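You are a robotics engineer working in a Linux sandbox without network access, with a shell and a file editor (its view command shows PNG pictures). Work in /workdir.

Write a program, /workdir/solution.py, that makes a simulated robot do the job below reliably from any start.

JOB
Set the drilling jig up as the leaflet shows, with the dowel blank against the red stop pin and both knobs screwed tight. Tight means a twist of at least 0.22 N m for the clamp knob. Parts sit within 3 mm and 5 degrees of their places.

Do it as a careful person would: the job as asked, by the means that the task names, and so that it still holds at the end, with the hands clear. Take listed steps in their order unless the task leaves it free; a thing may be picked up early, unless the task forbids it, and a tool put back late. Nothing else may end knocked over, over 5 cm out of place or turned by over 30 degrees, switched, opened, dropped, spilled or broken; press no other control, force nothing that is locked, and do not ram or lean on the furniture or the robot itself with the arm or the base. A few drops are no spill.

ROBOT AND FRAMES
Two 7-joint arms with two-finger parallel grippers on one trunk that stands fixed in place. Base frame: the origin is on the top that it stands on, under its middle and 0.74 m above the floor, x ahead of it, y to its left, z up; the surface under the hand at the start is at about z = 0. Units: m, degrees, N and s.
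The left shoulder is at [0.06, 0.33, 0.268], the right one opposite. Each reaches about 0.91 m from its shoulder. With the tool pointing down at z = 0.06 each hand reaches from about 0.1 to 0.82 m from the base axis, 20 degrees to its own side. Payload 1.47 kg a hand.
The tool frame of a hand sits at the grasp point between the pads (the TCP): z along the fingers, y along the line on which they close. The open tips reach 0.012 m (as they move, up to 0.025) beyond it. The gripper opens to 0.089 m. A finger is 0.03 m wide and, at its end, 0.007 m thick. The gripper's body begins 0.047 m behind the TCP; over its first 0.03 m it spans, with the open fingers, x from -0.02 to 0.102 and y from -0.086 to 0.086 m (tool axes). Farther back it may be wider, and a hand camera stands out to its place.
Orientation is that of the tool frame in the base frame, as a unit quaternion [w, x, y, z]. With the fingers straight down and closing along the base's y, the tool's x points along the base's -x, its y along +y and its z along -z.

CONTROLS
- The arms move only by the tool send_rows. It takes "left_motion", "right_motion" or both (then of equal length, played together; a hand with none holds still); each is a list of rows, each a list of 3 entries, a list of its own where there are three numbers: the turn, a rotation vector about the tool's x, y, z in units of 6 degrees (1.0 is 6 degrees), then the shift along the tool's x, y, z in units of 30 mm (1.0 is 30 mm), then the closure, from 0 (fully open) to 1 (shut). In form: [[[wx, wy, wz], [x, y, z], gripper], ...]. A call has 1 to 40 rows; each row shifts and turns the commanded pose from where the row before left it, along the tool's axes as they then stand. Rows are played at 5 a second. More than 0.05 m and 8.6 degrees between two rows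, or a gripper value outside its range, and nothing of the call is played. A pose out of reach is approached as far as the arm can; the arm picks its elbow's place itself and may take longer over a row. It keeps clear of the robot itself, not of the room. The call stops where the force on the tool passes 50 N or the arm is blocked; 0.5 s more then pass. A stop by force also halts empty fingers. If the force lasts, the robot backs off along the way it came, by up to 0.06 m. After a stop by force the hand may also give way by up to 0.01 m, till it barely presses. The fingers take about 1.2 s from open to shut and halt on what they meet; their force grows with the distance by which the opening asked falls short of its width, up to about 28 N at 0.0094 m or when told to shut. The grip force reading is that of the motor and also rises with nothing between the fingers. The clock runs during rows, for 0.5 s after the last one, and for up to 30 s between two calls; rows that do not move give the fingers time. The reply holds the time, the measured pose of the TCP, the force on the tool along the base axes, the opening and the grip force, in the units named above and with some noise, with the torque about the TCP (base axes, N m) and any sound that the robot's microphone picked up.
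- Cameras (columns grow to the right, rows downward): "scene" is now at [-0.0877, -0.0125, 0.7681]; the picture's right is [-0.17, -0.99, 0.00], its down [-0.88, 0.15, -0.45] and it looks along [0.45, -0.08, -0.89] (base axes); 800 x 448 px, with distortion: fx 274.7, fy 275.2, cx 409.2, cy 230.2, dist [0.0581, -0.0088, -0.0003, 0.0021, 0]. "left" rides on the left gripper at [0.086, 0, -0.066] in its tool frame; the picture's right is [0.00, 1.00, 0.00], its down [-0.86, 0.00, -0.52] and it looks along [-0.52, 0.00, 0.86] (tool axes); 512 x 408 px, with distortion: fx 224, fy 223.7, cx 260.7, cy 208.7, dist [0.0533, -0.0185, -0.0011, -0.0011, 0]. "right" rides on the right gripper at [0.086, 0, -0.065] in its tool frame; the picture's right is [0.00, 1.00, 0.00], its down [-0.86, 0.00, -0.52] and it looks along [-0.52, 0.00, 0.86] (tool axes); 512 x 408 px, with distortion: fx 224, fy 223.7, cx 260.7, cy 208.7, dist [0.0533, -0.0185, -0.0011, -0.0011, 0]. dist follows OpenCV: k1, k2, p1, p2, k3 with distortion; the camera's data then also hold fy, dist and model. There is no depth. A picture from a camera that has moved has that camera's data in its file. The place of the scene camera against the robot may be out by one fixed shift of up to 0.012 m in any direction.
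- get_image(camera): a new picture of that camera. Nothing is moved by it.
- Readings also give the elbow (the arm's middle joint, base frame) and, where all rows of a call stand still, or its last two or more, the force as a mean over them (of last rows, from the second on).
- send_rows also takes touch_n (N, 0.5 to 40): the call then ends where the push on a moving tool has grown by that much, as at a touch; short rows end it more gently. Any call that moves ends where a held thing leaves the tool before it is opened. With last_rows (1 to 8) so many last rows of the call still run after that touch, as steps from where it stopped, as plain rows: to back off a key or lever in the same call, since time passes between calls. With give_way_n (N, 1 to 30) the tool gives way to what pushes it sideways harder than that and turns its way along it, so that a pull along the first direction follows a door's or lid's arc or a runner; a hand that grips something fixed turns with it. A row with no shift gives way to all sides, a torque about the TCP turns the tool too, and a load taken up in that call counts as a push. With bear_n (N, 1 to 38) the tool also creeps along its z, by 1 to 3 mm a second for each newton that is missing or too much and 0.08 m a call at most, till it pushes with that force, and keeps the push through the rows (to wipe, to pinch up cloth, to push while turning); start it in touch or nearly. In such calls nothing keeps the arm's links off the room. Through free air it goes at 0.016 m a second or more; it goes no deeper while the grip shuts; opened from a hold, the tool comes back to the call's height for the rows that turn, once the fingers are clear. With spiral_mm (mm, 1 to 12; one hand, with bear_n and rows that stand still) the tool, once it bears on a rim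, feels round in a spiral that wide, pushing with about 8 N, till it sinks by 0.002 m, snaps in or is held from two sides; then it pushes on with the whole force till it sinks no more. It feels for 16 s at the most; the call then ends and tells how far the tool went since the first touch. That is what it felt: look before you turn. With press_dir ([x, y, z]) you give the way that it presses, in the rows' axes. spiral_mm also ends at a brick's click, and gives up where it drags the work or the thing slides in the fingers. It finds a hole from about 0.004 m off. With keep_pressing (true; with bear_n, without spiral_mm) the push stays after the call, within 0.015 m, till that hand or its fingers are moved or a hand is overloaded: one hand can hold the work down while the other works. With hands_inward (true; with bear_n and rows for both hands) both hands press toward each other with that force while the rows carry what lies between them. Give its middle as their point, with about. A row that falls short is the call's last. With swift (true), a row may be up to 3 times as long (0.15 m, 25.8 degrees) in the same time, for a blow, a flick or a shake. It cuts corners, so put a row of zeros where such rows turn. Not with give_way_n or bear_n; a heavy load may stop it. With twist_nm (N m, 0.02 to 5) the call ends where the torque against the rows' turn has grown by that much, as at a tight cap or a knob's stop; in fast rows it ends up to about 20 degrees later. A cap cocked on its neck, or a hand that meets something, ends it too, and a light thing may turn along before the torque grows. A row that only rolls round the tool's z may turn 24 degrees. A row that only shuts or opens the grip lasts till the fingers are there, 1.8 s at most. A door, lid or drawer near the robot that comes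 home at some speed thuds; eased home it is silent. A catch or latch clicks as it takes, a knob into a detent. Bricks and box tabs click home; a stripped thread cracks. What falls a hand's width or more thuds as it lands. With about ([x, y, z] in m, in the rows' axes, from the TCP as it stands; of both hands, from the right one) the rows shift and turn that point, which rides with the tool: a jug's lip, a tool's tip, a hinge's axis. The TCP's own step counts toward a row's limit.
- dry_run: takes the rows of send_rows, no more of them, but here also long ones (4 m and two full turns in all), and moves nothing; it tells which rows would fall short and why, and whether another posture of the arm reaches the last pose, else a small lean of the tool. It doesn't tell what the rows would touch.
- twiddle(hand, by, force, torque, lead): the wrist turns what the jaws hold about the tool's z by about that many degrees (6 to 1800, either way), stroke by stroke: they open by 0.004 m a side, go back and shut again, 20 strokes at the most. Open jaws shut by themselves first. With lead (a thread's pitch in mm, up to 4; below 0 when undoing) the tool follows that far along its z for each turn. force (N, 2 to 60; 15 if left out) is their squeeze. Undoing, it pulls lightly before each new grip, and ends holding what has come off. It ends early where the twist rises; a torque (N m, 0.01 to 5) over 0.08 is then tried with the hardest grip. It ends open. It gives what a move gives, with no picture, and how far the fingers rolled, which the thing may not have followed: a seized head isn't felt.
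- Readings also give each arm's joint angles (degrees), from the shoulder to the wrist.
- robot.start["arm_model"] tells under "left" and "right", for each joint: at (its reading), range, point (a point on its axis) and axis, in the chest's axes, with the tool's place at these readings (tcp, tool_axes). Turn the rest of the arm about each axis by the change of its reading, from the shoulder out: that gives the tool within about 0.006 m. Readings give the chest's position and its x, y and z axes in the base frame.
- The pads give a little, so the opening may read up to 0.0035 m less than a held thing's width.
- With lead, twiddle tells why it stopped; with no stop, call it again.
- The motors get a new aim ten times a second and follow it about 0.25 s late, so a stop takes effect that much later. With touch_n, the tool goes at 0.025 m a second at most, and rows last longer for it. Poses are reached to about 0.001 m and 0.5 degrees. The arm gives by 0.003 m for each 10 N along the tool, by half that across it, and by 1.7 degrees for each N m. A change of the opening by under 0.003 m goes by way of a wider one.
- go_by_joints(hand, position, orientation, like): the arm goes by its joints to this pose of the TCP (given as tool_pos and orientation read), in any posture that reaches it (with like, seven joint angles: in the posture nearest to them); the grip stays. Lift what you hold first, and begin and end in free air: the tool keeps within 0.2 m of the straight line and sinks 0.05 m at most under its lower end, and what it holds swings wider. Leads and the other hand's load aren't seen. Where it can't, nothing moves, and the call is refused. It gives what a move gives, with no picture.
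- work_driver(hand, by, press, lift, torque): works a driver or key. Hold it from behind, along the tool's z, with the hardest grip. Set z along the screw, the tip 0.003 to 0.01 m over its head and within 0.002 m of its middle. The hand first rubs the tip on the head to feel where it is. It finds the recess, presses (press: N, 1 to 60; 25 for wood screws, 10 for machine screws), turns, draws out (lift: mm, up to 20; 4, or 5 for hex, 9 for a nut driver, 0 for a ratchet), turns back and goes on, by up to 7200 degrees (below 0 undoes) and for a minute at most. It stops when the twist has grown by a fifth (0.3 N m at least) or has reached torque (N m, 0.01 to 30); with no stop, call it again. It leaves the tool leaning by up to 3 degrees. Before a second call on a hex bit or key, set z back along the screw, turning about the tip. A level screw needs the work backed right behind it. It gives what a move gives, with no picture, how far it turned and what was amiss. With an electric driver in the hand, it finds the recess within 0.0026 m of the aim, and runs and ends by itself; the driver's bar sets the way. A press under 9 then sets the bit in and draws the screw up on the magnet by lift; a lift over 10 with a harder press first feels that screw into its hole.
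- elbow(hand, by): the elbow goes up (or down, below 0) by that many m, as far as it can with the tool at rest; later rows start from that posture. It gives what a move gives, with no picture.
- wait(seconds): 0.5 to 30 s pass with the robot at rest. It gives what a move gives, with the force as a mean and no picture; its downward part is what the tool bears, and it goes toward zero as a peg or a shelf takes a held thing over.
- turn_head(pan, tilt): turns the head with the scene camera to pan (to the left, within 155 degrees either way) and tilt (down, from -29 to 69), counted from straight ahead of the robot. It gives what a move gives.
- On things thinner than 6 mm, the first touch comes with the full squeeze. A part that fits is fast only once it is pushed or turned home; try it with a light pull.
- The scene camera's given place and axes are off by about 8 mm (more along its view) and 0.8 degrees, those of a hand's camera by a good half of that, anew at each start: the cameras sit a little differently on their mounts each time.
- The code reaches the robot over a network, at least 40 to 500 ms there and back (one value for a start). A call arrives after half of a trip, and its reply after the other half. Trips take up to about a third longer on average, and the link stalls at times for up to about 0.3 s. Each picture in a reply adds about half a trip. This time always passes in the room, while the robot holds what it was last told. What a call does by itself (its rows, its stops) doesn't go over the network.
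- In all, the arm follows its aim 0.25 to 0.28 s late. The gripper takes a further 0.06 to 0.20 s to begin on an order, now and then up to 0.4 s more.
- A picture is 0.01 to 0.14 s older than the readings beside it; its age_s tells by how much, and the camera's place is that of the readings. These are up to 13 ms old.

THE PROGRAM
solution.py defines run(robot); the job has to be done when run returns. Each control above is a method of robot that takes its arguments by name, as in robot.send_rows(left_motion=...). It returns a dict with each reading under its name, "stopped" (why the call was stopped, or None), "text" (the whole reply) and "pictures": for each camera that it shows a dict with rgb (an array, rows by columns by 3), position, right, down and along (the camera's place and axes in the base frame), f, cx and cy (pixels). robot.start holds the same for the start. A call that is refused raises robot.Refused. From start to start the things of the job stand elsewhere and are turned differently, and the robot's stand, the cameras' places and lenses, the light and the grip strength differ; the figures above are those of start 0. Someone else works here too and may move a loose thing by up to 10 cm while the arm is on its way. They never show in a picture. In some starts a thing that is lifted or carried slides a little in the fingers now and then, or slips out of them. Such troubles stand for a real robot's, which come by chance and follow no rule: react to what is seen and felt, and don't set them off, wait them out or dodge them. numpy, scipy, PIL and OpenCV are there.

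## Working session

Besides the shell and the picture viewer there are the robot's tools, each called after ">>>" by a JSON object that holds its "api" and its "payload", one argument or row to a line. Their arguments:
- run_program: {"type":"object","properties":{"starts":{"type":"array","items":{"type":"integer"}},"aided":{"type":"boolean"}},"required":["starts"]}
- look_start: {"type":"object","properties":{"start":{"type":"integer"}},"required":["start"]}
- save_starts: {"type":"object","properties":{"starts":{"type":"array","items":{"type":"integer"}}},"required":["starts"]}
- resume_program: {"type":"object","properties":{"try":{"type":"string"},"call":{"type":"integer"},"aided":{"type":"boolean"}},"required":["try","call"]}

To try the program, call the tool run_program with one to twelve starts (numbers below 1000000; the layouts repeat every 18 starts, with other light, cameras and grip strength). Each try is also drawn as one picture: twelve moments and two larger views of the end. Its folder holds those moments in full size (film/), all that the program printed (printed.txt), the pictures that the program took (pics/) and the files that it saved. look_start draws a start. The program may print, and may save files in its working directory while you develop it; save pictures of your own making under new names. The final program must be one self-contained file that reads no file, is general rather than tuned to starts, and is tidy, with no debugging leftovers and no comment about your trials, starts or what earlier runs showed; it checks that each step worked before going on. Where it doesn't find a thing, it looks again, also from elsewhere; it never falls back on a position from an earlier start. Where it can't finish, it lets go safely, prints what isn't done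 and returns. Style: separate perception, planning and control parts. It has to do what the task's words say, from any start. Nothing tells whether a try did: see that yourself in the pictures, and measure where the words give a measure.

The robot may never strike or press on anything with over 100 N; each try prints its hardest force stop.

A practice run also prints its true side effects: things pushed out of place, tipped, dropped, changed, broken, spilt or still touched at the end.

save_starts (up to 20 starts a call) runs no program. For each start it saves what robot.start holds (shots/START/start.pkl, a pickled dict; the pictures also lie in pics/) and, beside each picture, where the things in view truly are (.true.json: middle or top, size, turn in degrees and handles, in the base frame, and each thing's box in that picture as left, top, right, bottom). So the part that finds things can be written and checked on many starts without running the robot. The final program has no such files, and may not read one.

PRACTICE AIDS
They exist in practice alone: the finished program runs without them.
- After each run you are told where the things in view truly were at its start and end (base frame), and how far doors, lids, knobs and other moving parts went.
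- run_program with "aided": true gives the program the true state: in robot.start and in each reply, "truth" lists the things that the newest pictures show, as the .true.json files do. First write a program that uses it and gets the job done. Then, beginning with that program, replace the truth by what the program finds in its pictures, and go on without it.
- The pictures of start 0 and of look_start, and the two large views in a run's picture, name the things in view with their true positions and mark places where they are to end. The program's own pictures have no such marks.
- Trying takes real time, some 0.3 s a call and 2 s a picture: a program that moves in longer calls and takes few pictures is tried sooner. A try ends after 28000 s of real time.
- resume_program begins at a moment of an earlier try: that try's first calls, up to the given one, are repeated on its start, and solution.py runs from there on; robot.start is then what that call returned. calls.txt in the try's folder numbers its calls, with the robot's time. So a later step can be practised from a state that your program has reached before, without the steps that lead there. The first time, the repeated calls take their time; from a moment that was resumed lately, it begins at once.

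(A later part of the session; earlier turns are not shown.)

>>> {"api": "run_program", "payload": {
  "starts": [427,426,414,418,420,422,424,419,428,421]
}}

```text
start 427: the program ran to its end; ended at 1366 s after 755 calls; force stops 0; side effects: none; picture: runs/021_start427/film.png
truly, at the start (base frame, m): grooved backer middle [0.436, -0.032, 0.015], turned -81.0 degrees; tail cradle middle [0.272, -0.69, 0.015], turned 170.0 degrees; stop pin middle [0.356, -0.565, 0.033], turned -104.0 degrees; dowel blank middle [0.356, -0.341, 0.028], turned -89.0 degrees; guide bridge middle [0.146, -0.052, 0.011], turned 102.0 degrees; drill bushing middle [0.108, -0.476, 0.016], turned 162.0 degrees; thick washer middle [0.046, -0.584, 0.004], turned -168.0 degrees; drill bushing middle [0.106, -0.229, 0.016], turned -18.0 degrees; thick washer middle [0.364, -0.657, 0.004], turned 82.0 degrees; clamp knob middle [0.214, -0.616, 0.009], turned -128.0 degrees; clamp knob middle [0.382, -0.723, 0.009], turned 151.0 degrees; thumb nut middle [0.34, 0.071, 0.009], turned -90.0 degrees; drilling jig leaflet middle [0.509, -0.338, 0.133], turned -89.0 degrees; small gear middle [0.27, 0.095, 0.02], turned -70.0 degrees; small gear middle [0.34, 0.142, 0.02], turned -50.0 degrees; thumb nut middle [0.2, 0.071, 0.009], turned -90.0 degrees
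truly, at the end (base frame, m): grooved backer middle [0.235, -0.284, 0.025], turned -90.0 degrees; tail cradle middle [0.235, -0.437, 0.025], turned 90.0 degrees; stop pin middle [0.235, -0.207, 0.039], turned 106.0 degrees; dowel blank middle [0.235, -0.34, 0.044], turned 90.0 degrees; guide bridge middle [0.236, -0.284, 0.072], turned 90.0 degrees; drill bushing middle [0.236, -0.265, 0.078], turned -153.0 degrees; thick washer middle [0.182, -0.284, 0.087], turned -168.0 degrees; drill bushing middle [0.236, -0.303, 0.078], turned -18.0 degrees; thick washer middle [0.288, -0.283, 0.087], turned 142.0 degrees; clamp knob middle [0.182, -0.284, 0.1], turned 87.0 degrees; clamp knob middle [0.288, -0.284, 0.1], turned -168.0 degrees
The jig is set up, and both knobs are tight.

start 426: the program ran to its end; ended at 1240 s after 552 calls; force stops 0; side effects: none; picture: runs/021_start426/film.png
truly, at the start (base frame, m): grooved backer middle [0.346, 0.219, 0.015], turned -4.0 degrees; tail cradle middle [0.141, -0.23, 0.015], turned -151.0 degrees; stop pin middle [0.406, -0.231, 0.033], turned -71.0 degrees; dowel blank middle [0.421, -0.049, 0.028], turned -87.0 degrees; guide bridge middle [0.186, 0.214, 0.011], turned -4.0 degrees; drill bushing middle [0.334, -0.333, 0.016], turned 55.0 degrees; thick washer middle [0.196, -0.103, 0.004], turned 92.0 degrees; drill bushing middle [0.224, -0.354, 0.016], turned -166.0 degrees; thick washer middle [0.148, 0.028, 0.004], turned 59.0 degrees; clamp knob middle [0.305, -0.235, 0.009], turned 167.0 degrees; clamp knob middle [0.369, -0.399, 0.009], turned 91.0 degrees; pin stand middle [0.406, -0.231, 0.008], turned -71.0 degrees; drilling jig leaflet middle [0.567, -0.032, 0.133],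 turned -90.0 degrees; single dowel rest middle [0.421, -0.049, 0.009], turned -87.0 degrees
truly, at the end (base frame, m): grooved backer middle [0.285, 0.016, 0.025], turned -90.0 degrees; tail cradle middle [0.285, -0.137, 0.025], turned 90.0 degrees; stop pin middle [0.285, 0.093, 0.039], turned -54.0 degrees; dowel blank middle [0.285, -0.04, 0.044], turned -90.0 degrees; guide bridge middle [0.285, 0.016, 0.072], turned -90.0 degrees; drill bushing middle [0.285, 0.035, 0.078], turned 107.0 degrees; thick washer middle [0.232, 0.016, 0.087], turned 107.0 degrees; drill bushing middle [0.285, -0.003, 0.078], turned -151.0 degrees; thick washer middle [0.338, 0.016, 0.087], turned 89.0 degrees; clamp knob middle [0.338, 0.016, 0.1], turned 161.0 degrees; clamp knob middle [0.232, 0.016, 0.1], turned 118.0 degrees; small gear middle [0.32, 0.396, 0.02], turned -70.0 degrees; thumb nut middle [0.25, 0.372, 0.009], turned -90.0 degrees; thumb nut middle [0.39, 0.372, 0.009], turned -90.0 degrees; small gear middle [0.39, 0.443, 0.02], turned -50.0 degrees; small gear middle [0.32, 0.468, 0.02], turned -90.0 degrees
the drill bushing slipped out of the right hand; trying again
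the drill bushing slipped out of the right hand; trying again
the right hand missed the clamp knob; trying again
The jig is set up, and both knobs are tight.

start 414: the program ran to its end; ended at 1061 s after 475 calls; force stops 0; side effects: none; picture: runs/021_start414/film.png
truly, at the start (base frame, m): grooved backer middle [0.433, 0.155, 0.015], turned -115.0 degrees; tail cradle middle [0.166, -0.227, 0.015], turned -18.0 degrees; stop pin middle [0.374, -0.29, 0.033], turned -76.0 degrees; dowel blank middle [0.46, -0.082, 0.028], turned -86.0 degrees; guide bridge middle [0.202, 0.164, 0.011], turned 138.0 degrees; drill bushing middle [0.274, -0.253, 0.016], turned -91.0 degrees; thick washer middle [0.373, -0.42, 0.004], turned 119.0 degrees; drill bushing middle [0.287, -0.358, 0.016], turned -66.0 degrees; thick washer middle [0.11, -0.22, 0.004], turned 28.0 degrees; clamp knob middle [0.459, -0.424, 0.009], turned 98.0 degrees; clamp knob middle [0.47, -0.332, 0.009], turned -157.0 degrees; drilling jig leaflet middle [0.606, -0.083, 0.133], turned -90.0 degrees; single dowel rest middle [0.46, -0.082, 0.009], turned -86.0 degrees; pin stand middle [0.374, -0.29, 0.008], turned -76.0 degrees; thumb nut middle [0.44, 0.322, 0.009], turned -90.0 degrees
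truly, at the end (base frame, m): grooved backer middle [0.335, -0.034, 0.025], turned -90.0 degrees; tail cradle middle [0.335, -0.188, 0.025], turned -90.0 degrees; stop pin middle [0.335, 0.043, 0.039], turned -19.0 degrees; dowel blank middle [0.335, -0.09, 0.044], turned -90.0 degrees; guide bridge middle [0.334, -0.034, 0.072], turned 89.0 degrees; drill bushing middle [0.334, -0.053, 0.078], turned -75.0 degrees; thick washer middle [0.283, -0.033, 0.087], turned -165.0 degrees; drill bushing middle [0.335, -0.015, 0.078], turned -7.0 degrees; thick washer middle [0.387, -0.033, 0.087], turned -17.0 degrees; clamp knob middle [0.388, -0.033, 0.1], turned 130.0 degrees; clamp knob middle [0.282, -0.034, 0.1], turned -126.0 degrees; thumb nut middle [0.3, 0.322, 0.009], turned -90.0 degrees; small gear middle [0.37, 0.346, 0.02], turned -70.0 degrees
The jig is set up, and both knobs are tight.

start 418: the program ran to its end; ended at 1362 s after 566 calls; force stops 0; side effects: none; picture: runs/021_start418/film.png
truly, at the start (base frame, m): grooved backer middle [0.169, 0.009, 0.015], turned 134.0 degrees; tail cradle middle [0.197, -0.138, 0.015], turned -101.0 degrees; stop pin middle [0.382, -0.22, 0.033], turned -80.0 degrees; dowel blank middle [0.455, -0.064, 0.028], turned -92.0 degrees; guide bridge middle [0.275, 0.238, 0.011], turned 37.0 degrees; drill bushing middle [0.569, -0.293, 0.016], turned -102.0 degrees; thick washer middle [0.311, -0.237, 0.004], turned 32.0 degrees; drill bushing middle [0.179, -0.22, 0.016], turned 7.0 degrees; thick washer middle [0.23, -0.393, 0.004], turned -86.0 degrees; clamp knob middle [0.392, -0.426, 0.009], turned -77.0 degrees; clamp knob middle [0.504, -0.309, 0.009], turned -58.0 degrees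; drilling jig leaflet middle [0.613, -0.034, 0.133], turned -90.0 degrees; pin stand middle [0.382, -0.22, 0.008], turned -80.0 degrees; single dowel rest middle [0.455, -0.064, 0.009], turned -92.0 degrees
truly, at the end (base frame, m): grooved backer middle [0.335, 0.017, 0.025], turned 90.0 degrees; tail cradle middle [0.335, -0.137, 0.025], turned -90.0 degrees; stop pin middle [0.335, 0.093, 0.039], turned -64.0 degrees; dowel blank middle [0.335, -0.04, 0.044], turned -90.0 degrees; guide bridge middle [0.336, 0.017, 0.072], turned 90.0 degrees; drill bushing middle [0.336, -0.002, 0.078], turned -88.0 degrees; thick washer middle [0.283, 0.016, 0.087], turned 47.0 degrees; drill bushing middle [0.336, 0.036, 0.078], turned 37.0 degrees; thick washer middle [0.389, 0.016, 0.087], turned -146.0 degrees; clamp knob middle [0.388, 0.017, 0.1], turned -79.0 degrees; clamp knob middle [0.282, 0.016, 0.1], turned -19.0 degrees; thumb nut middle [0.3, 0.372, 0.009], turned -90.0 degrees; small gear middle [0.37, 0.396, 0.02], turned -70.0 degrees; crank gear middle [0.276, 0.453, 0.032], turned 170.0 degrees
no hand can take the drill bushing to its place; trying again
The jig is set up, and both knobs are tight.

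start 420: the program ran to its end; ended at 1027 s after 501 calls; force stops 0; side effects: none; picture: runs/021_start420/film.png
truly, at the start (base frame, m): grooved backer middle [0.447, 0.202, 0.015], turned -108.0 degrees; tail cradle middle [0.464, -0.418, 0.015], turned 78.0 degrees; stop pin middle [0.368, -0.316, 0.033], turned -116.0 degrees; dowel blank middle [0.471, -0.01, 0.028], turned -94.0 degrees; guide bridge middle [0.243, 0.235, 0.011], turned 44.0 degrees; drill bushing middle [0.229, 0.054, 0.016], turned 19.0 degrees; thick washer middle [0.469, -0.21, 0.004], turned -134.0 degrees; drill bushing middle [0.263, -0.231, 0.016], turned -158.0 degrees; thick washer middle [0.261, -0.293, 0.004], turned -2.0 degrees; clamp knob middle [0.361, -0.216, 0.009], turned 98.0 degrees; clamp knob middle [0.587, -0.299, 0.009], turned 155.0 degrees; drilling jig leaflet middle [0.617, -0.032, 0.133], turned -90.0 degrees; single dowel rest middle [0.471, -0.01, 0.009], turned -94.0 degrees; pin stand middle [0.368, -0.316, 0.008], turned -116.0 degrees
truly, at the end (base frame, m): grooved backer middle [0.335, 0.017, 0.025], turned -90.0 degrees; tail cradle middle [0.335, -0.137, 0.025], turned 90.0 degrees; stop pin middle [0.335, 0.093, 0.039], turned -59.0 degrees; dowel blank middle [0.335, -0.04, 0.045], turned -90.0 degrees; guide bridge middle [0.335, 0.017, 0.072], turned 90.0 degrees; drill bushing middle [0.335, -0.002, 0.078], turned -27.0 degrees; thick washer middle [0.282, 0.016, 0.087], turned -89.0 degrees; drill bushing middle [0.335, 0.036, 0.078], turned -127.0 degrees; thick washer middle [0.388, 0.017, 0.087], turned 28.0 degrees; clamp knob middle [0.282, 0.016, 0.1], turned 87.0 degrees; clamp knob middle [0.388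, 0.016, 0.1], turned -81.0 degrees; thumb nut middle [0.3, 0.371, 0.009], turned -90.0 degrees; small gear middle [0.37, 0.395, 0.02], turned -70.0 degrees; crank gear middle [0.276, 0.453, 0.032], turned 170.0 degrees; thumb nut middle [0.44, 0.371, 0.009], turned -90.0 degrees; small gear middle [0.37, 0.468, 0.02], turned -90.0 degrees
The jig is set up, and both knobs are tight.

start 422: the program ran to its end; ended at 1339 s after 563 calls; force stops 0; side effects: none; picture: runs/021_start422/film.png
truly, at the start (base frame, m): grooved backer middle [0.397, 0.109, 0.015], turned 119.0 degrees; stop pin middle [0.45, -0.383, 0.033], turned -113.0 degrees; dowel blank middle [0.448, -0.154, 0.028], turned -89.0 degrees; guide bridge middle [0.127, -0.114, 0.011], turned 116.0 degrees; drill bushing middle [0.224, -0.219, 0.016], turned 135.0 degrees; thick washer middle [0.19, -0.346, 0.004], turned 84.0 degrees; drill bushing middle [0.27, -0.525, 0.016], turned 161.0 degrees; thick washer middle [0.164, -0.222, 0.004], turned 91.0 degrees; clamp knob middle [0.346, -0.519, 0.009], turned -51.0 degrees; clamp knob middle [0.419, -0.448, 0.009], turned 145.0 degrees; drilling jig leaflet middle [0.617, -0.132, 0.133], turned -90.0 degrees; single dowel rest middle [0.448, -0.154, 0.009], turned -89.0 degrees; pin stand middle [0.45, -0.383, 0.008], turned -113.0 degrees; thumb nut middle [0.44, 0.271, 0.009], turned -90.0 degrees; small gear middle [0.37, 0.295, 0.02], turned -70.0 degrees; thumb nut middle [0.3, 0.271, 0.009], turned -90.0 degrees
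truly, at the end (base frame, m): grooved backer middle [0.335, -0.083, 0.025], turned 90.0 degrees; tail cradle middle [0.335, -0.238, 0.025], turned 90.0 degrees; stop pin middle [0.335, -0.007, 0.039], turned -51.0 degrees; dowel blank middle [0.335, -0.14, 0.045], turned -90.0 degrees; guide bridge middle [0.336, -0.084, 0.072], turned -89.0 degrees; drill bushing middle [0.335, -0.065, 0.078], turned 152.0 degrees; thick washer middle [0.387, -0.084, 0.087], turned 114.0 degrees; drill bushing middle [0.336, -0.103, 0.078], turned -87.0 degrees; thick washer middle [0.282, -0.084, 0.087], turned 106.0 degrees; clamp knob middle [0.388, -0.084, 0.1], turned -50.0 degrees; clamp knob middle [0.282, -0.084, 0.1], turned -168.0 degrees; thumb nut middle [0.3, 0.271, 0.009], turned -90.0 degrees; small gear middle [0.37, 0.295, 0.02], turned -70.0 degrees; crank gear middle [0.276, 0.353, 0.032], turned 170.0 degrees
the drill bushing has slid in the left hand; trying again
the drill bushing slipped out of the right hand; trying again
The jig is set up, and both knobs are tight.

start 424: the program ran to its end; ended at 1084 s after 475 calls; force stops 0; side effects: none; picture: runs/021_start424/film.png
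truly, at the start (base frame, m): grooved backer middle [0.409, 0.256, 0.015], turned -74.0 degrees; tail cradle middle [0.228, -0.232, 0.015], turned 144.0 degrees; stop pin middle [0.456, -0.286, 0.033], turned -122.0 degrees; dowel blank middle [0.468, -0.002, 0.028], turned -91.0 degrees; guide bridge middle [0.188, 0.194, 0.011], turned -43.0 degrees; drill bushing middle [0.199, 0.044, 0.016], turned -107.0 degrees; thick washer middle [0.33, -0.275, 0.004], turned 108.0 degrees; drill bushing middle [0.387, -0.263, 0.016], turned 15.0 degrees; thick washer middle [0.214, -0.086, 0.004], turned 155.0 degrees; clamp knob middle [0.446, -0.422, 0.009], turned -71.0 degrees; clamp knob middle [0.52, -0.38, 0.009], turned -123.0 degrees; single dowel rest middle [0.468, -0.002, 0.009], turned -91.0 degrees; drilling jig leaflet middle [0.617, -0.032, 0.133], turned -90.0 degrees; pin stand middle [0.456, -0.286, 0.008], turned -122.0 degrees
truly, at the end (base frame, m): grooved backer middle [0.335, 0.017, 0.025], turned -90.0 degrees; tail cradle middle [0.336, -0.137, 0.025], turned 90.0 degrees; stop pin middle [0.335, 0.093, 0.039], turned -78.0 degrees; dowel blank middle [0.335, -0.04, 0.044], turned -90.0 degrees; guide bridge middle [0.336, 0.017, 0.072], turned -90.0 degrees; drill bushing middle [0.335, -0.002, 0.078], turned 178.0 degrees; thick washer middle [0.388, 0.016, 0.087], turned 124.0 degrees; drill bushing middle [0.336, 0.036, 0.078], turned 61.0 degrees; thick washer middle [0.282, 0.016, 0.087], turned 170.0 degrees; clamp knob middle [0.282, 0.016, 0.1], turned -64.0 degrees; clamp knob middle [0.388, 0.017, 0.1], turned -92.0 degrees; thumb nut middle [0.3, 0.372, 0.009], turned -90.0 degrees; small gear middle [0.37, 0.396, 0.02], turned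 -70.0 degrees; crank gear middle [0.276, 0.453, 0.032], turned 170.0 degrees; thumb nut middle [0.44, 0.372, 0.009], turned -90.0 degrees; small gear middle [0.37, 0.468, 0.02], turned -90.0 degrees
The jig is set up, and both knobs are tight.

start 419: the program ran to its end; ended at 974 s after 471 calls; force stops 0; side effects: none; picture: runs/021_start419/film.png
truly, at the start (base frame, m): grooved backer middle [0.416, 0.16, 0.015], turned -74.0 degrees; stop pin middle [0.459, -0.267, 0.033], turned -99.0 degrees; dowel blank middle [0.467, -0.04, 0.028], turned -80.0 degrees; guide bridge middle [0.236, 0.143, 0.011], turned -151.0 degrees; drill bushing middle [0.231, -0.29, 0.016], turned -128.0 degrees; thick washer middle [0.226, -0.143, 0.004], turned 13.0 degrees; drill bushing middle [0.519, -0.456, 0.016], turned -163.0 degrees; thick washer middle [0.225, -0.381, 0.004], turned -148.0 degrees; clamp knob middle [0.369, -0.436, 0.009], turned 2.0 degrees; clamp knob middle [0.325, -0.35, 0.009], turned 62.0 degrees; single dowel rest middle [0.467, -0.04, 0.009], turned -80.0 degrees; drilling jig leaflet middle [0.617, -0.132, 0.133], turned -90.0 degrees; pin stand middle [0.459, -0.267, 0.008], turned -99.0 degrees
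truly, at the end (base frame, m): grooved backer middle [0.335, -0.083, 0.025], turned -90.0 degrees; tail cradle middle [0.335, -0.237, 0.025], turned -90.0 degrees; stop pin middle [0.335, -0.007, 0.039], turned -55.0 degrees; dowel blank middle [0.335, -0.14, 0.045], turned -90.0 degrees; guide bridge middle [0.335, -0.083, 0.072], turned -90.0 degrees; drill bushing middle [0.335, -0.064, 0.078], turned -113.0 degrees; thick washer middle [0.283, -0.083, 0.087], turned 28.0 degrees; drill bushing middle [0.335, -0.102, 0.078], turned -88.0 degrees; thick washer middle [0.388, -0.084, 0.087], turned -73.0 degrees; clamp knob middle [0.388, -0.083, 0.1], turned 54.0 degrees; clamp knob middle [0.282, -0.084, 0.1], turned 98.0 degrees; thumb nut middle [0.3, 0.272, 0.009], turned -90.0 degrees; small gear middle [0.37, 0.296, 0.02], turned -70.0 degrees; crank gear middle [0.276, 0.353, 0.032], turned 170.0 degrees
The jig is set up, and both knobs are tight.

start 428: the program ran to its end; ended at 1114 s after 479 calls; force stops 0; side effects: none; picture: runs/021_start428/film.png
truly, at the start (base frame, m): grooved backer middle [0.414, 0.172, 0.015], turned 24.0 degrees; tail cradle middle [0.229, -0.134, 0.015], turned 26.0 degrees; stop pin middle [0.478, -0.189, 0.033], turned -97.0 degrees; dowel blank middle [0.465, -0.018, 0.028], turned -95.0 degrees; guide bridge middle [0.172, 0.103, 0.011], turned -74.0 degrees; drill bushing middle [0.302, -0.238, 0.016], turned 64.0 degrees; thick washer middle [0.128, -0.018, 0.004], turned -100.0 degrees; drill bushing middle [0.176, -0.017, 0.016], turned -22.0 degrees; thick washer middle [0.487, -0.354, 0.004], turned 148.0 degrees; clamp knob middle [0.406, -0.267, 0.009], turned -48.0 degrees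; clamp knob middle [0.472, -0.281, 0.009], turned 104.0 degrees; pin stand middle [0.478, -0.189, 0.008], turned -97.0 degrees; single dowel rest middle [0.465, -0.018, 0.009], turned -95.0 degrees; drilling jig leaflet middle [0.613, -0.028, 0.133], turned -90.0 degrees
truly, at the end (base frame, m): grooved backer middle [0.335, 0.016, 0.025], turned 90.0 degrees; tail cradle middle [0.335, -0.137, 0.025], turned -90.0 degrees; stop pin middle [0.335, 0.093, 0.039], turned -47.0 degrees; dowel blank middle [0.335, -0.04, 0.045], turned -90.0 degrees; guide bridge middle [0.335, 0.017, 0.072], turned -90.0 degrees; drill bushing middle [0.335, 0.036, 0.078], turned 76.0 degrees; thick washer middle [0.282, 0.016, 0.087], turned -100.0 degrees; drill bushing middle [0.335, -0.002, 0.078], turned 56.0 degrees; thick washer middle [0.389, 0.017, 0.087], turned -167.0 degrees; clamp knob middle [0.388, 0.017, 0.1], turned -20.0 degrees; clamp knob middle [0.282, 0.016, 0.1], turned 132.0 degrees; thumb nut middle [0.3, 0.372, 0.009], turned -90.0 degrees; small gear middle [0.37, 0.396, 0.02], turned -70.0 degrees; crank gear middle [0.276, 0.453, 0.032], turned 170.0 degrees
the drill bushing slipped out of the left hand; trying again
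The jig is set up, and both knobs are tight.

start 421: the program ran to its end; ended at 957 s after 479 calls; force stops 0; side effects: none; picture: runs/021_start421/film.png
truly, at the start (base frame, m): grooved backer middle [0.43, 0.168, 0.015], turned 72.0 degrees; tail cradle middle [0.308, -0.311, 0.015], turned -64.0 degrees; stop pin middle [0.441, -0.401, 0.033], turned -77.0 degrees; dowel blank middle [0.45, -0.153, 0.028], turned -88.0 degrees; guide bridge middle [0.239, 0.151, 0.011], turned -157.0 degrees; drill bushing middle [0.566, -0.428, 0.016], turned -91.0 degrees; thick washer middle [0.207, -0.31, 0.004], turned 98.0 degrees; thick washer middle [0.184, -0.242, 0.004], turned -53.0 degrees; clamp knob middle [0.214, -0.422, 0.009], turned -16.0 degrees; clamp knob middle [0.318, -0.4, 0.009], turned -152.0 degrees; pin stand middle [0.441, -0.401, 0.008], turned -77.0 degrees; drilling jig leaflet middle [0.617, -0.132, 0.133], turned -90.0 degrees; single dowel rest middle [0.45, -0.153, 0.009], turned -88.0 degrees
truly, at the end (base frame, m): grooved backer middle [0.335, -0.084, 0.025], turned 90.0 degrees; tail cradle middle [0.335, -0.237, 0.025], turned -90.0 degrees; stop pin middle [0.335, -0.007, 0.039], turned -15.0 degrees; dowel blank middle [0.335, -0.14, 0.044], turned -90.0 degrees; guide bridge middle [0.336, -0.084, 0.072], turned 90.0 degrees; drill bushing middle [0.336, -0.065, 0.078], turned -31.0 degrees; thick washer middle [0.389, -0.083, 0.087], turned 128.0 degrees; drill bushing middle [0.336, -0.104, 0.078], turned 119.0 degrees; thick washer middle [0.282, -0.083, 0.087], turned -38.0 degrees; clamp knob middle [0.388, -0.084, 0.1], turned 163.0 degrees; clamp knob middle [0.282, -0.084, 0.1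], turned -106.0 degrees; thumb nut middle [0.3, 0.271, 0.009], turned -90.0 degrees; small gear middle [0.37, 0.295, 0.02], turned -70.0 degrees; crank gear middle [0.276, 0.353, 0.032], turned 170.0 degrees
The jig is set up, and both knobs are tight.
```

```bash
cd /workdir && rm -rf src_bak6 && cp -r src src_bak6 && cp solution.py tmp/solution_021.py && for d in runs/021_*; do echo "## $d $(tail -1 $d/log.txt)"; grep -E "tight after|!!|leant|hardest|REFUSED" $d/log.txt | cut -c1-150 | sed 's/ nothing moved//' | head -8;  grep -B1 "tight after" $d/log.txt | grep -oE "M\[[^]]*\]|twist_nm[^}]*" | tr '\n' ' '; echo; done; ls runs/021_start418
```

```text
## runs/021_start414 real s 1359 cpu 138
 tight after 5.67 turns
 tight after 5.67 turns
M[0.05 0.05 -0.17] twist_nm: 0.44 M[0.19 -0.05 -0.33] twist_nm: 0.44 
## runs/021_start418 real s 1884 cpu 395
!! no hand can take the drill bushing to its place
 tight after 5.72 turns
 tight after 5.72 turns
M[0.1 -0.04 -0.33] twist_nm: 0.4 M[0.01 -0.15 -0.12] twist_nm: 0.4 
## runs/021_start419 real s 1264 cpu 142
 tight after 5.66 turns
 tight after 5.66 turns
M[0.02 0.07 0.03] twist_nm: 0.4 M[-0.07 -0.09 -0.15] twist_nm: 0.41000000000000003 
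## runs/021_start420 real s 1321 cpu 148
 tight after 5.67 turns
 tight after 5.67 turns
M[-0.02 -0.05 -0.36] twist_nm: 0.39 M[-0.14 0.06 -0.11] twist_nm: 0.45 
## runs/021_start421 real s 1265 cpu 137
  #190 go_by_joints REFUSED it found no way there; [ 31. -25. -12. 152.  50.  17. -13.]
 tight after 5.66 turns
  #369 go_by_joints REFUSED it found no way there; [ 37. -13. -17. 144.  49.  17.  -5.]
 tight after 5.73 turns
M[0.36 -0.01 -0.07] twist_nm: 0.37 M[0.06 0.08 -0.18] twist_nm: 0.44 
## runs/021_start422 real s 1784 cpu 295
!! the drill bushing has slid in the left hand
!! the drill bushing slipped out of the right hand
  #258 go_by_joints REFUSED it found no way there; [  72.   37.   -2.   84.  -21.   34. -140.]
 tight after 5.72 turns
 tight after 5.72 turns
M[-0.07 0.11 -0.19] twist_nm: 0.37 M[0.06 0.02 0.0] twist_nm: 0.41000000000000003 
## runs/021_start424 real s 1368 cpu 146
 tight after 5.72 turns
 tight after 5.72 turns
M[-0.07 -0.13 -0.01] twist_nm: 0.4 M[0.06 0.04 -0.16] twist_nm: 0.37 
## runs/021_start426 real s 1675 cpu 252
!! the drill bushing slipped out of the right hand
!! the drill bushing slipped out of the right hand
!! the right hand missed the clamp knob
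 tight after 5.67 turns
 tight after 5.73 turns
M[0.03 0.1 -0.25] twist_nm: 0.42000000000000004 M[-0.09 0.13 -0.14] twist_nm: 0.42000000000000004 
## runs/021_start427 real s 1660 cpu 161
  #92 go_by_joints REFUSED it found no way there; [  5. -21. -34. 145. 101. -23. -71.]
  #94 go_by_joints REFUSED it found no way there; [ 21. -26. -42. 147. 126. -40. -76.]
  #119 go_by_joints REFUSED it found no way there; [-31. -43.   6. 155. -93. -18. -68.]
  #147 go_by_joints REFUSED it found no way there; [ 39. -32. -25. 163. 106. -39. -67.]
 tight after 5.92 turns
 tight after 5.73 turns
M[0.0 0.08 -0.08] twist_nm: 0.36000000000000004 M[-0.01 -0.15 -0.15] twist_nm: 0.4 
## runs/021_start428 real s 1457 cpu 182
!! the drill bushing slipped out of the left hand
 tight after 5.72 turns
 tight after 5.72 turns
M[0.13 0.11 -0.01] twist_nm: 0.35000000000000003 M[0.11 -0.03 -0.07] twist_nm: 0.4 
calls.pkl
calls.txt
film
film.png
log.txt
pics
printed.txt
solution.py
state_114.pkl
state_135.pkl
state_158.pkl
state_181.pkl
state_257.pkl
state_279.pkl
state_305.pkl
state_326.pkl
state_356.pkl
state_439.pkl
state_456.pkl
state_480.pkl
state_53.pkl
state_73.pkl
state_93.pkl
```

View /workdir/runs/021_start426/film.png

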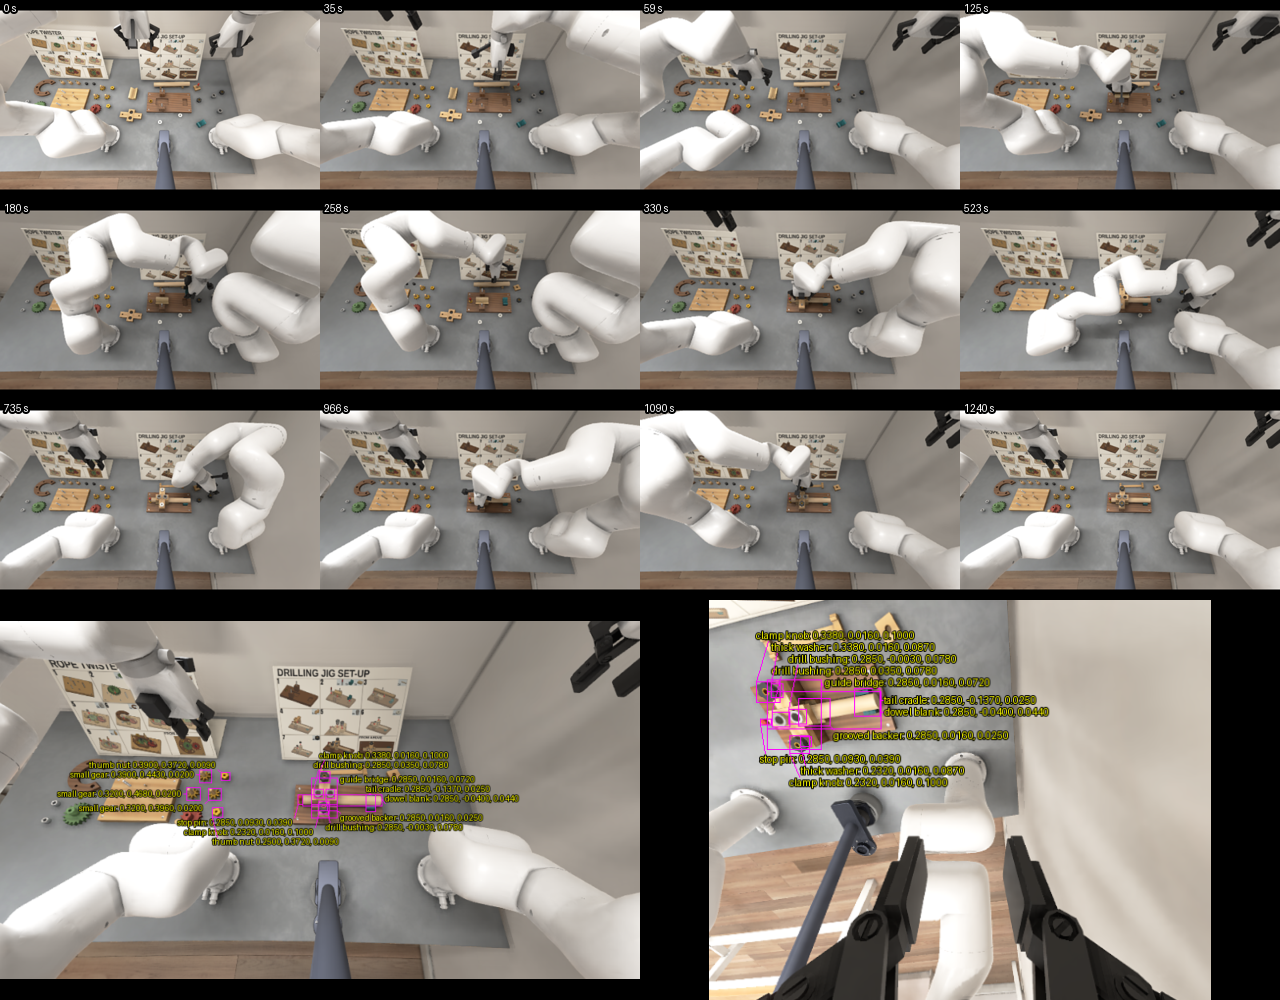

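```bash
cd /workdir && f=runs/021_start418/log.txt; n=$(grep -n "no hand can" $f | cut -d: -f1); grep -n "found drill\|leaflets\| wall" $f | cut -c1-220; sed -n "$((n-3)),\$p" $f | grep -vE "option|go_by|send_|get_i" | cut -c1-200 | head -32; echo ---; f=runs/021_start422/log.txt; n=$(grep -n "has slid" $f | cut -d: -f1); sed -n "$((n-32)),$((n+70))p" $f | grep -vE "option|go_by|get_i" | cut -c1-190 | head -70
```

```text
5:   leaflets ['[536.6 628.5  0.82', '[532.6 -33.7  0.60']
6:   wall [-482.]
55:   wall [-476. -480. -474. -476. -478.]
92:   leaflets ['[528.1 634.0  0.77', '[521.1 -24.5  0.70', '[250.5 940.7  0.01']
98: found drill bushing [178.5 -220.0 -0.0 | 0.0 -0.0 0.0] 0.51 [41.9 31.2 -0.0 | 0.0 0.0 -0.0] 0.43 [569.3 -292.1 -0.0 | -0.0 -0.0 -0.0] 0.42
 placed drill bushing [0.8 0.8 1.2 | -0.0 0.7 -0.7] 0.57
== 181 drill bushing
!! no hand can take the drill bushing to its place
== 181 drill bushing
 go left [118.9 69.6 200.0 | -153.5 0.0 -180.0] [ 77. -41.   0. 156.   0.  65. -76.] route 1
 go left [42.8 45.9 200.0 | -93.5 0.0 -180.0] [ 93. -36.   0. 154.   0.  63.  -0.] route 1
 go left [88.1 0.6 200.0 | -33.5 0.0 180.0] [ 85. -26.  -0. 146.  -0.  59.  52.] route 2
 spot drill bushing
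 go left [309.1 308.1 340.0 | -5.0 0.0 180.0] [  5. -45.   0. 135.  -0.  89.  -0.] route 1
 go right [447.1 -30.0 300.0 | 0.0 0.0 180.0] [ 38.   2.   0. 103.  -0.  75.  38.] route 2
 go right [335.1 -7.3 170.0 | -90.0 0.0 -180.0] [ 50.  -5.  -0. 132.  -0.  52. 140.] route 1
 go right [313.7 -22.2 170.0 | -20.0 -0.0 -180.0] [ 51.  -9.  -0. 137.  -0.  52.  71.] route 1
 go right [320.4 -47.5 170.0 | 50.0 0.0 180.0] [ 47. -12.  -0. 140.  -0.  52.  -3.] route 1
 go right [335.1 28.6 300.0 | 90.0 0.0 -180.0] [ 53.  -5.  -0. 111.  -0.  74. -37.] route 1
 go right [415.1 -288.0 300.0 | 90.0 -0.0 180.0] [ -8. -24.  12. 128.   5.  76. -88.] route 1
 go right [343.7 -300.0 300.0 | 0.0 0.0 -180.0] [ -4. -39.   7. 138.   5.  80.   1.] route 1
 go right [343.7 -30.0 300.0 | 0.0 0.0 -180.0] [ 20. -14.  23. 119.   6.  75.  42.] route 1
 go right [306.3 -373.5 440.0 | -10.0 0.0 180.0] [-10. -38.  -0. 115.  -0. 104.   0.] route 1
 go left [297.1 220.0 300.0 | -0.0 0.0 180.0] [ 25. -44.  -0. 141.  -0.  82.  25.] route 1
 go left [467.1 220.0 300.0 | 0.0 -0.0 180.0] [ 15. -11.   0. 117.  -0.  74.  15.] route 1
 go left [335.1 32.0 300.0 | 90.0 0.0 180.0] [ 47. -14.   0. 120.  -0.  74. 137.] route 1
 go left [327.3 -51.4 170.0 | 70.0 0.0 180.0] [ 55.   3.  -0. 123.  -0.  54. 125.] route 1
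 go left [313.7 -22.2 170.0 | -20.0 0.0 -180.0] [ 54.  -3.   0. 130.   0.  53.  34.] route 1
 go left [342.9 -8.6 170.0 | -110.0 -0.0 -180.0] [ 50.  -1.  -0. 129.  -0.  53. -60.] route 1
 no view left [ 0.57 -0.29  0.02] 0.2 -85.69257172808054 inf
 no view left [ 0.57 -0.29  0.02] 0.2 -25.692571728080544 inf
 no view left [ 0.57 -0.29  0.02] 0.2 34.307428271919456 inf
 go left [309.1 308.1 340.0 | -5.0 0.0 180.0] [  5. -45.   0. 135.  -0.  89.  -0.] route 1
 go right [556.3 -284.1 200.0 | -30.7 0.0 180.0] [  5.   7.   0. 113.  -0.  60.  36.] route 1
 go right [554.4 -294.0 200.0 | 9.3 0.0 180.0] [  4.   6.   0. 114.   0.  60.  -5.] route 1
 go right [568.8 -306.3 200.0 | 89.3 0.0 -180.0] [  3.   9.   0. 111.  -0.  60. -87.] route 2
 spot drill bushing [569.6 -292.4 -0.0 | 0.0 -0.0 0.0] 0.72 2.6 [570.1 -292.0 -1.1 | 32.3 -1.9 0.0] 0.66 2.6 [567.0 -293.7 30.3 | -180.0 0.0 180.0] 0.43 3.1
---
  #174 send_ L t394 [335.1 -64.7 168.2 | -0.1 -0.0 179.9] gap27.7 F[0.4 0.0 -0.6] M[0.03 0.0 -0.01] J[60 6 -5 120 1 54 54] n2 
   in hand [0.8 0.3 -1.5 | 0.0 0.5 -0.0] 0.71 [-0.5 0.2 -3.4 | -0.0 -0.1 -0.0] 0.71 [0.3 0.2 -3.2 | 0.0 -3.6 -0.0] 0.64
   at [ 1.2  0.2 57.6] entry 19.7
  #176 send_ L t396 [333.4 -65.3 167.8 | -0.1 -0.6 -179.9] gap27.7 F[-0.2 0.5 -1.0] M[0.01 -0.01 0.0] J[60 6 -4 120 0 54 56] n4 
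  #177 send_ L t399 [335.4 -65.6 136.1 | -0.0 -0.6 -179.8] gap27.7 F[-0.3 0.0 -0.2] M[-0.01 0.0 0.03] J[54 9 2 122 -1 49 56] n10 {touch_n: 4}
  #178 send_ L t401 [334.9 -64.2 131.2 | -0.0 -0.7 -179.9] gap27.7 F[-0.1 -1.0 0.9] M[-0.01 -0.01 -0.04] J[54 9 2 123 -1 48 56] n29 {touch_n: 3} row 5: TOUCH
   at [ 1.6  0.9 20.7] entry 19.7
  #179 send_ L t418 [339.0 -65.5 127.3 | 1.8 -0.3 -179.9] gap27.7 F[-1.0 2.5 5.9] M[-0.01 0.0 0.02] J[53 10 2 122 -1 48 58] n5 {bear_n: 6, spiral_mm: 3} the left tool went since the first to
  #180 send_ L t420 [338.3 -65.1 127.3 | 0.8 -0.5 180.0] gap27.7 F[-0.5 0.1 0.4] M[0.01 0.07 0.01] J[52 10 2 123 -1 47 57] n22 {touch_n: 3} row 3: TOUCH
   at [ 4.8 -0.  16.8] entry 19.7
  #181 send_ L t437 [339.9 -65.3 125.5 | 1.7 -0.3 179.9] gap27.7 F[-3.1 1.8 8.2] M[0.0 0.05 -0.02] J[52 10 3 122 -1 47 57] n5 {bear_n: 6, spiral_mm: 3} the left tool went since the first tou
  #182 send_ L t438 [339.8 -64.7 125.9 | 1.7 -0.2 179.8] gap27.7 F[-1.2 0.1 1.5] M[-0.05 0.05 -0.01] J[51 10 3 123 -1 47 57] n21 {touch_n: 3} row 3: TOUCH
   at [ 6.1  0.2 15.4] entry 19.7
  #183 send_ L t441 [339.5 -63.0 171.7 | 1.7 -0.3 179.9] gap27.7 F[0.1 0.3 -0.9] M[0.0 0.0 0.01] J[51 6 4 120 -1 54 57] n10 
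  #184 send_ L t443 [339.2 -65.3 174.4 | 1.7 -0.3 179.9] gap27.7 F[-0.6 -0.1 -0.4] M[-0.03 0.01 0.02] J[51 6 4 119 -1 55 57] n4 
   in hand [-0.1 -0.0 0.2 | 0.0 0.1 0.0] 0.22 [4.2 0.0 2.4 | -0.0 -19.9 -0.0] 0.64 [5.7 0.0 2.5 | -0.0 -23.4 -0.0] 0.54
 go left [224.0 -218.8 124.4 | -15.0 0.0 180.0] [ 73.  26.   0. 100.  -0.  54.  58.] route 1
  #187 send_ L t447 [224.1 -219.2 124.5 | -15.1 0.0 -179.8] gap27.7 F[0.0 0.6 -1.0] M[0.01 0.0 -0.02] J[72 26 1 100 -1 54 59] n2 
   in hand [-0.1 -0.0 0.0 | 0.0 0.1 -0.0] 0.60 [0.4 -0.0 1.7 | 0.0 4.4 -0.0] 0.65 [-0.1 -0.0 0.0 | 0.0 0.1 -0.0] 0.60
   at [ 5.3 -0.2 79.3] entry 5.0
  #189 send_ L t450 [233.5 -221.8 124.8 | -15.2 19.4 179.9] gap27.7 F[-0.6 0.4 -1.0] M[0.03 0.0 0.03] J[62 36 6 83 12 73 47] n8 
  #190 send_ L t455 [234.3 -221.3 54.7 | -15.2 19.4 179.9] gap27.7 F[0.1 1.0 -0.6] M[-0.02 0.03 -0.01] J[62 42 6 86 12 65 46] n19 {touch_n: 4}
  #191 send_ L t458 [234.9 -221.3 43.2 | -15.2 19.4 179.9] gap27.7 F[1.0 0.1 1.4] M[0.01 -0.01 0.0] J[62 43 6 86 12 64 45] n17 {touch_n: 3} row 13: TOUCH
   at [ 1.   0.3 -1.3] entry 5.0
   at [ 1.   0.3 -1.3] entry 5.0
  #192 send_ L t460 [233.5 -221.8 42.9 | -15.2 19.4 179.9] gap36.0 F[-0.4 0.2 0.8] M[0.01 -0.01 0.0] J[62 43 6 86 12 64 45] n2 
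  #193 send_ L t463 [234.7 -221.1 108.0 | -15.2 19.4 179.9] gap36.0 F[-0.8 0.4 0.2] M[-0.01 0.0 0.0] J[62 37 6 84 12 71 47] n12 
!! the drill bushing has slid in the left hand
== 193 drill bushing
  #194 send_ L cpu2 t466 [234.7 -221.1 108.0 | -15.2 19.4 179.9] gap39.0 F[0.4 -0.4 0.4] M[-0.01 0.02 0.02] J[62 37 6 84 12 71 47] n2 
 go left [224.3 -218.6 124.4 | -45.0 -0.0 180.0] [ 73.  26.   0. 100.  -0.  54.  28.] route 1
  #196 send_ L t469 [224.3 -218.2 124.2 | -45.0 -0.2 -179.9] gap39.0 F[-0.6 0.1 -0.5] M[0.0 0.0 0.0] J[72 26 2 101 -1 54 29] n2 
 seen [226.6 -219.3 -0.0 | -45.0 0.0 -0.0] [2.0 1.1 -0.0 | 0.0 0.0 -0.0] 0.72 sight 0.93
  #198 send_ L t471 [226.5 -219.4 124.5 | -45.0 -0.2 -179.9] gap39.0 F[-0.2 -1.1 0.0] M[0.02 -0.01 -0.03] J[72 26 2 100 -1 54 29] n4 
  #199 send_ L t476 [226.0 -219.5 46.8 | -45.0 -0.2 -179.9] gap39.0 F[-0.7 0.3 0.5] M[0.0 0.01 -0.03] J[71 33 2 103 -2 44 30] n21 {touch_n: 5}
  #200 send_ L t478 [226.1 -219.5 47.0 | -45.0 -0.2 -179.9] gap28.0 F[0.0 0.6 0.6] M[0.04 -0.01 0.03] J[72 33 2 103 -2 44 30] n2 
  #201 send_ L t481 [226.9 -219.5 125.3 | -45.0 -0.2 -179.9] gap28.0 F[0.4 0.1 -0.5] M[0.01 0.02 -0.02] J[71 26 3 100 -2 54 29] n14 
 go left [335.1 -64.8 168.4 | -30.0 -0.0 180.0] [ 55.   6.  -0. 120.   0.  54.  25.] route 1
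  #203 send_ L t486 [335.0 -65.0 168.3 | -30.0 0.0 180.0] gap28.0 F[-0.9 0.2 -1.7] M[0.0 0.02 -0.02] J[59 6 -4 120 0 54 25] n2 
   in hand [-0.4 0.2 0.1 | 0.0 0.4 -0.0] 0.67 [-0.6 0.1 -0.9 | -0.0 -3.1 -0.0] 0.61 [-1.1 0.2 -0.7 | 0.0 0.4 -0.0] 0.65
   at [-0.4 -0.1 58.4] entry 19.7
  #205 send_ L t488 [335.3 -64.2 168.2 | -30.0 -0.5 -180.0] gap28.0 F[-0.3 -1.0 -0.6] M[0.03 0.0 0.02] J[59 6 -4 121 0 53 25] n4 
  #206 send_ L t491 [335.4 -65.3 134.7 | -30.0 -0.5 -180.0] gap28.0 F[0.3 -0.4 -0.2] M[-0.02 0.0 0.0] J[58 9 -3 123 0 48 25] n10 {touch_n: 4}
  #207 send_ L t496 [335.1 -64.9 109.9 | -30.0 -0.5 -180.0] gap28.0 F[-0.3 0.0 0.6] M[0.04 0.0 0.03] J[54 11 2 124 -1 44 26] n29 {touch_n: 3} row 22: TOUCH
   at [0.  0.1 0. ] entry 19.7
   at [0.  0.1 0. ] entry 19.7
  #208 send_ L t497 [335.1 -64.8 109.8 | -30.0 -0.5 -180.0] gap35.6 F[1.1 0.2 -0.7] M[0.0 0.02 0.0] J[54 11 2 124 -1 44 26] n2 
  #210 send_ L t500 [334.7 -64.8 150.5 | -30.0 -0.5 -180.0] gap35.6 F[-0.3 -0.2 -1.0] M[0.01 0.01 0.02] J[53 7 2 122 -1 50 26] n9 
 placed drill bushing [-0.0 -0.5 -0.3 | 0.0 0.1 -0.7] 0.8
== 211 drill bushing
 go left [294.8 244.4 440.0 | -20.0 0.0 180.0] [ 20. -38.   0. 115.  -0. 104.  -0.] route 1
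  #214 send_ L t508 [294.3 244.2 440.2 | -20.3 -0.0 179.9] gap35.6 F[-0.5 0.1 0.2] M[0.0 -0.02 -0.01] J[20 -38 0 115 0 104 0] n2 
  #215 send_ R t510 [295.2 -244.3 539.5 | 19.9 0.2 -180.0] gap40.2 F[0.0 0.3 0.7] M[-0.01 0.02 0.0] J[20 -27 0 88 0 119 0] n2 
 go right [266.7 -530.2 127.5 | 60.0 15.0 -180.0] [-33. -29.  -2. 163. -22.  47. -80.] route 1
  #219 send_ R t515 [266.7 -530.4 127.8 | 59.9 14.8 -179.9] gap40.2 F[1.0 0.4 1.0] M[0.0 0.0 0.04] J[-32 -29 -3 162 -22 48 -79] n2 
 seen [270.4 -525.1 0.0 | 60.0 0.0 0.0] [-0.2 -0.6 -0.0 | -0.0 0.0 0.0] 0.76 sight 0.97
  #221 send_ R t518 [267.7 -530.6 127.9 | 59.9 14.8 -179.9] gap40.2 F[0.2 -0.2 0.1] M[0.0 0.04 -0.04] J[-32 -29 -3 162 -22 48 -79] n4 
  #222 send_ R t522 [266.5 -530.7 49.2 | 59.9 14.8 -179.9] gap40.2 F[0.3 -0.4 -0.5] M[-0.02 0.01 -0.02] J[-37 -13 -2 166 -33 29 -69] n21 {touch_n: 5}
  #223 send_ R t524 [266.5 -530.6 49.3 | 59.9 14.8 -179.9] gap27.7 F[0.0 -0.3 0.3] M[0.03 0.0 0.04] J[-37 -13 -2 166 -33 29 -70] n2 
  #224 send_ R t528 [267.4 -531.7 126.4 | 59.9 14.8 -179.9] gap27.7 F[-0.6 -0.6 0.5] M[0.01 0.03 0.02] J[-31 -28 -4 162 -23 47 -79] n14 
 go right [339.6 -107.3 171.5 | 135.0 15.0 180.0] [ 48. -17.  -2. 145. -19.  54. -77.] route 1
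!! the drill bushing slipped out of the right hand
== 225 drill bushing
  #226 send_ R t532 [383.0 -347.1 150.3 | 97.3 14.9 -179.9] gap88.9 F[0.9 -0.8 0.0] M[-0.01 0.0 -0.02] J[8 -23 -3 154 -21 51 -78] n2 
 go right [376.5 -333.5 200.0 | -62.9 0.0 180.0] [ -1. -29.  -0. 149.  -0.  60.  62.] route 1
  #228 send_ R t537 [376.4 -333.0 200.2 | -62.9 -0.1 -179.9] gap88.9 F[0.3 0.2 -0.8] M[0.02 0.01 -0.04] J[-2 -29 2 149 1 60 62] n2 
 go right [368.5 -345.8 200.0 | -2.9 0.0 180.0] [ -3. -31.  -0. 150.  -0.  61.   0.] route 1
  #231 send_ R t542 [368.7 -346.1 200.3 | -2.9 -0.1 -179.9] gap88.9 F[0.5 0.0 0.0] M[0.01 0.02 -0.01] J[-3 -31 0 150 0 61 0] n2 
 go right [375.2 -359.0 200.0 | 57.1 0.0 180.0] [ -5. -29.  -0. 149.  -0.  60. -62.] route 1
  #234 send_ R t546 [374.8 -359.3 199.5 | 56.9 -0.1 -179.8] gap88.9 F[-0.2 -0.1 0.3] M[0.02 -0.03 0.01] J[-5 -29 -1 149 0 60 -62] n2 
```

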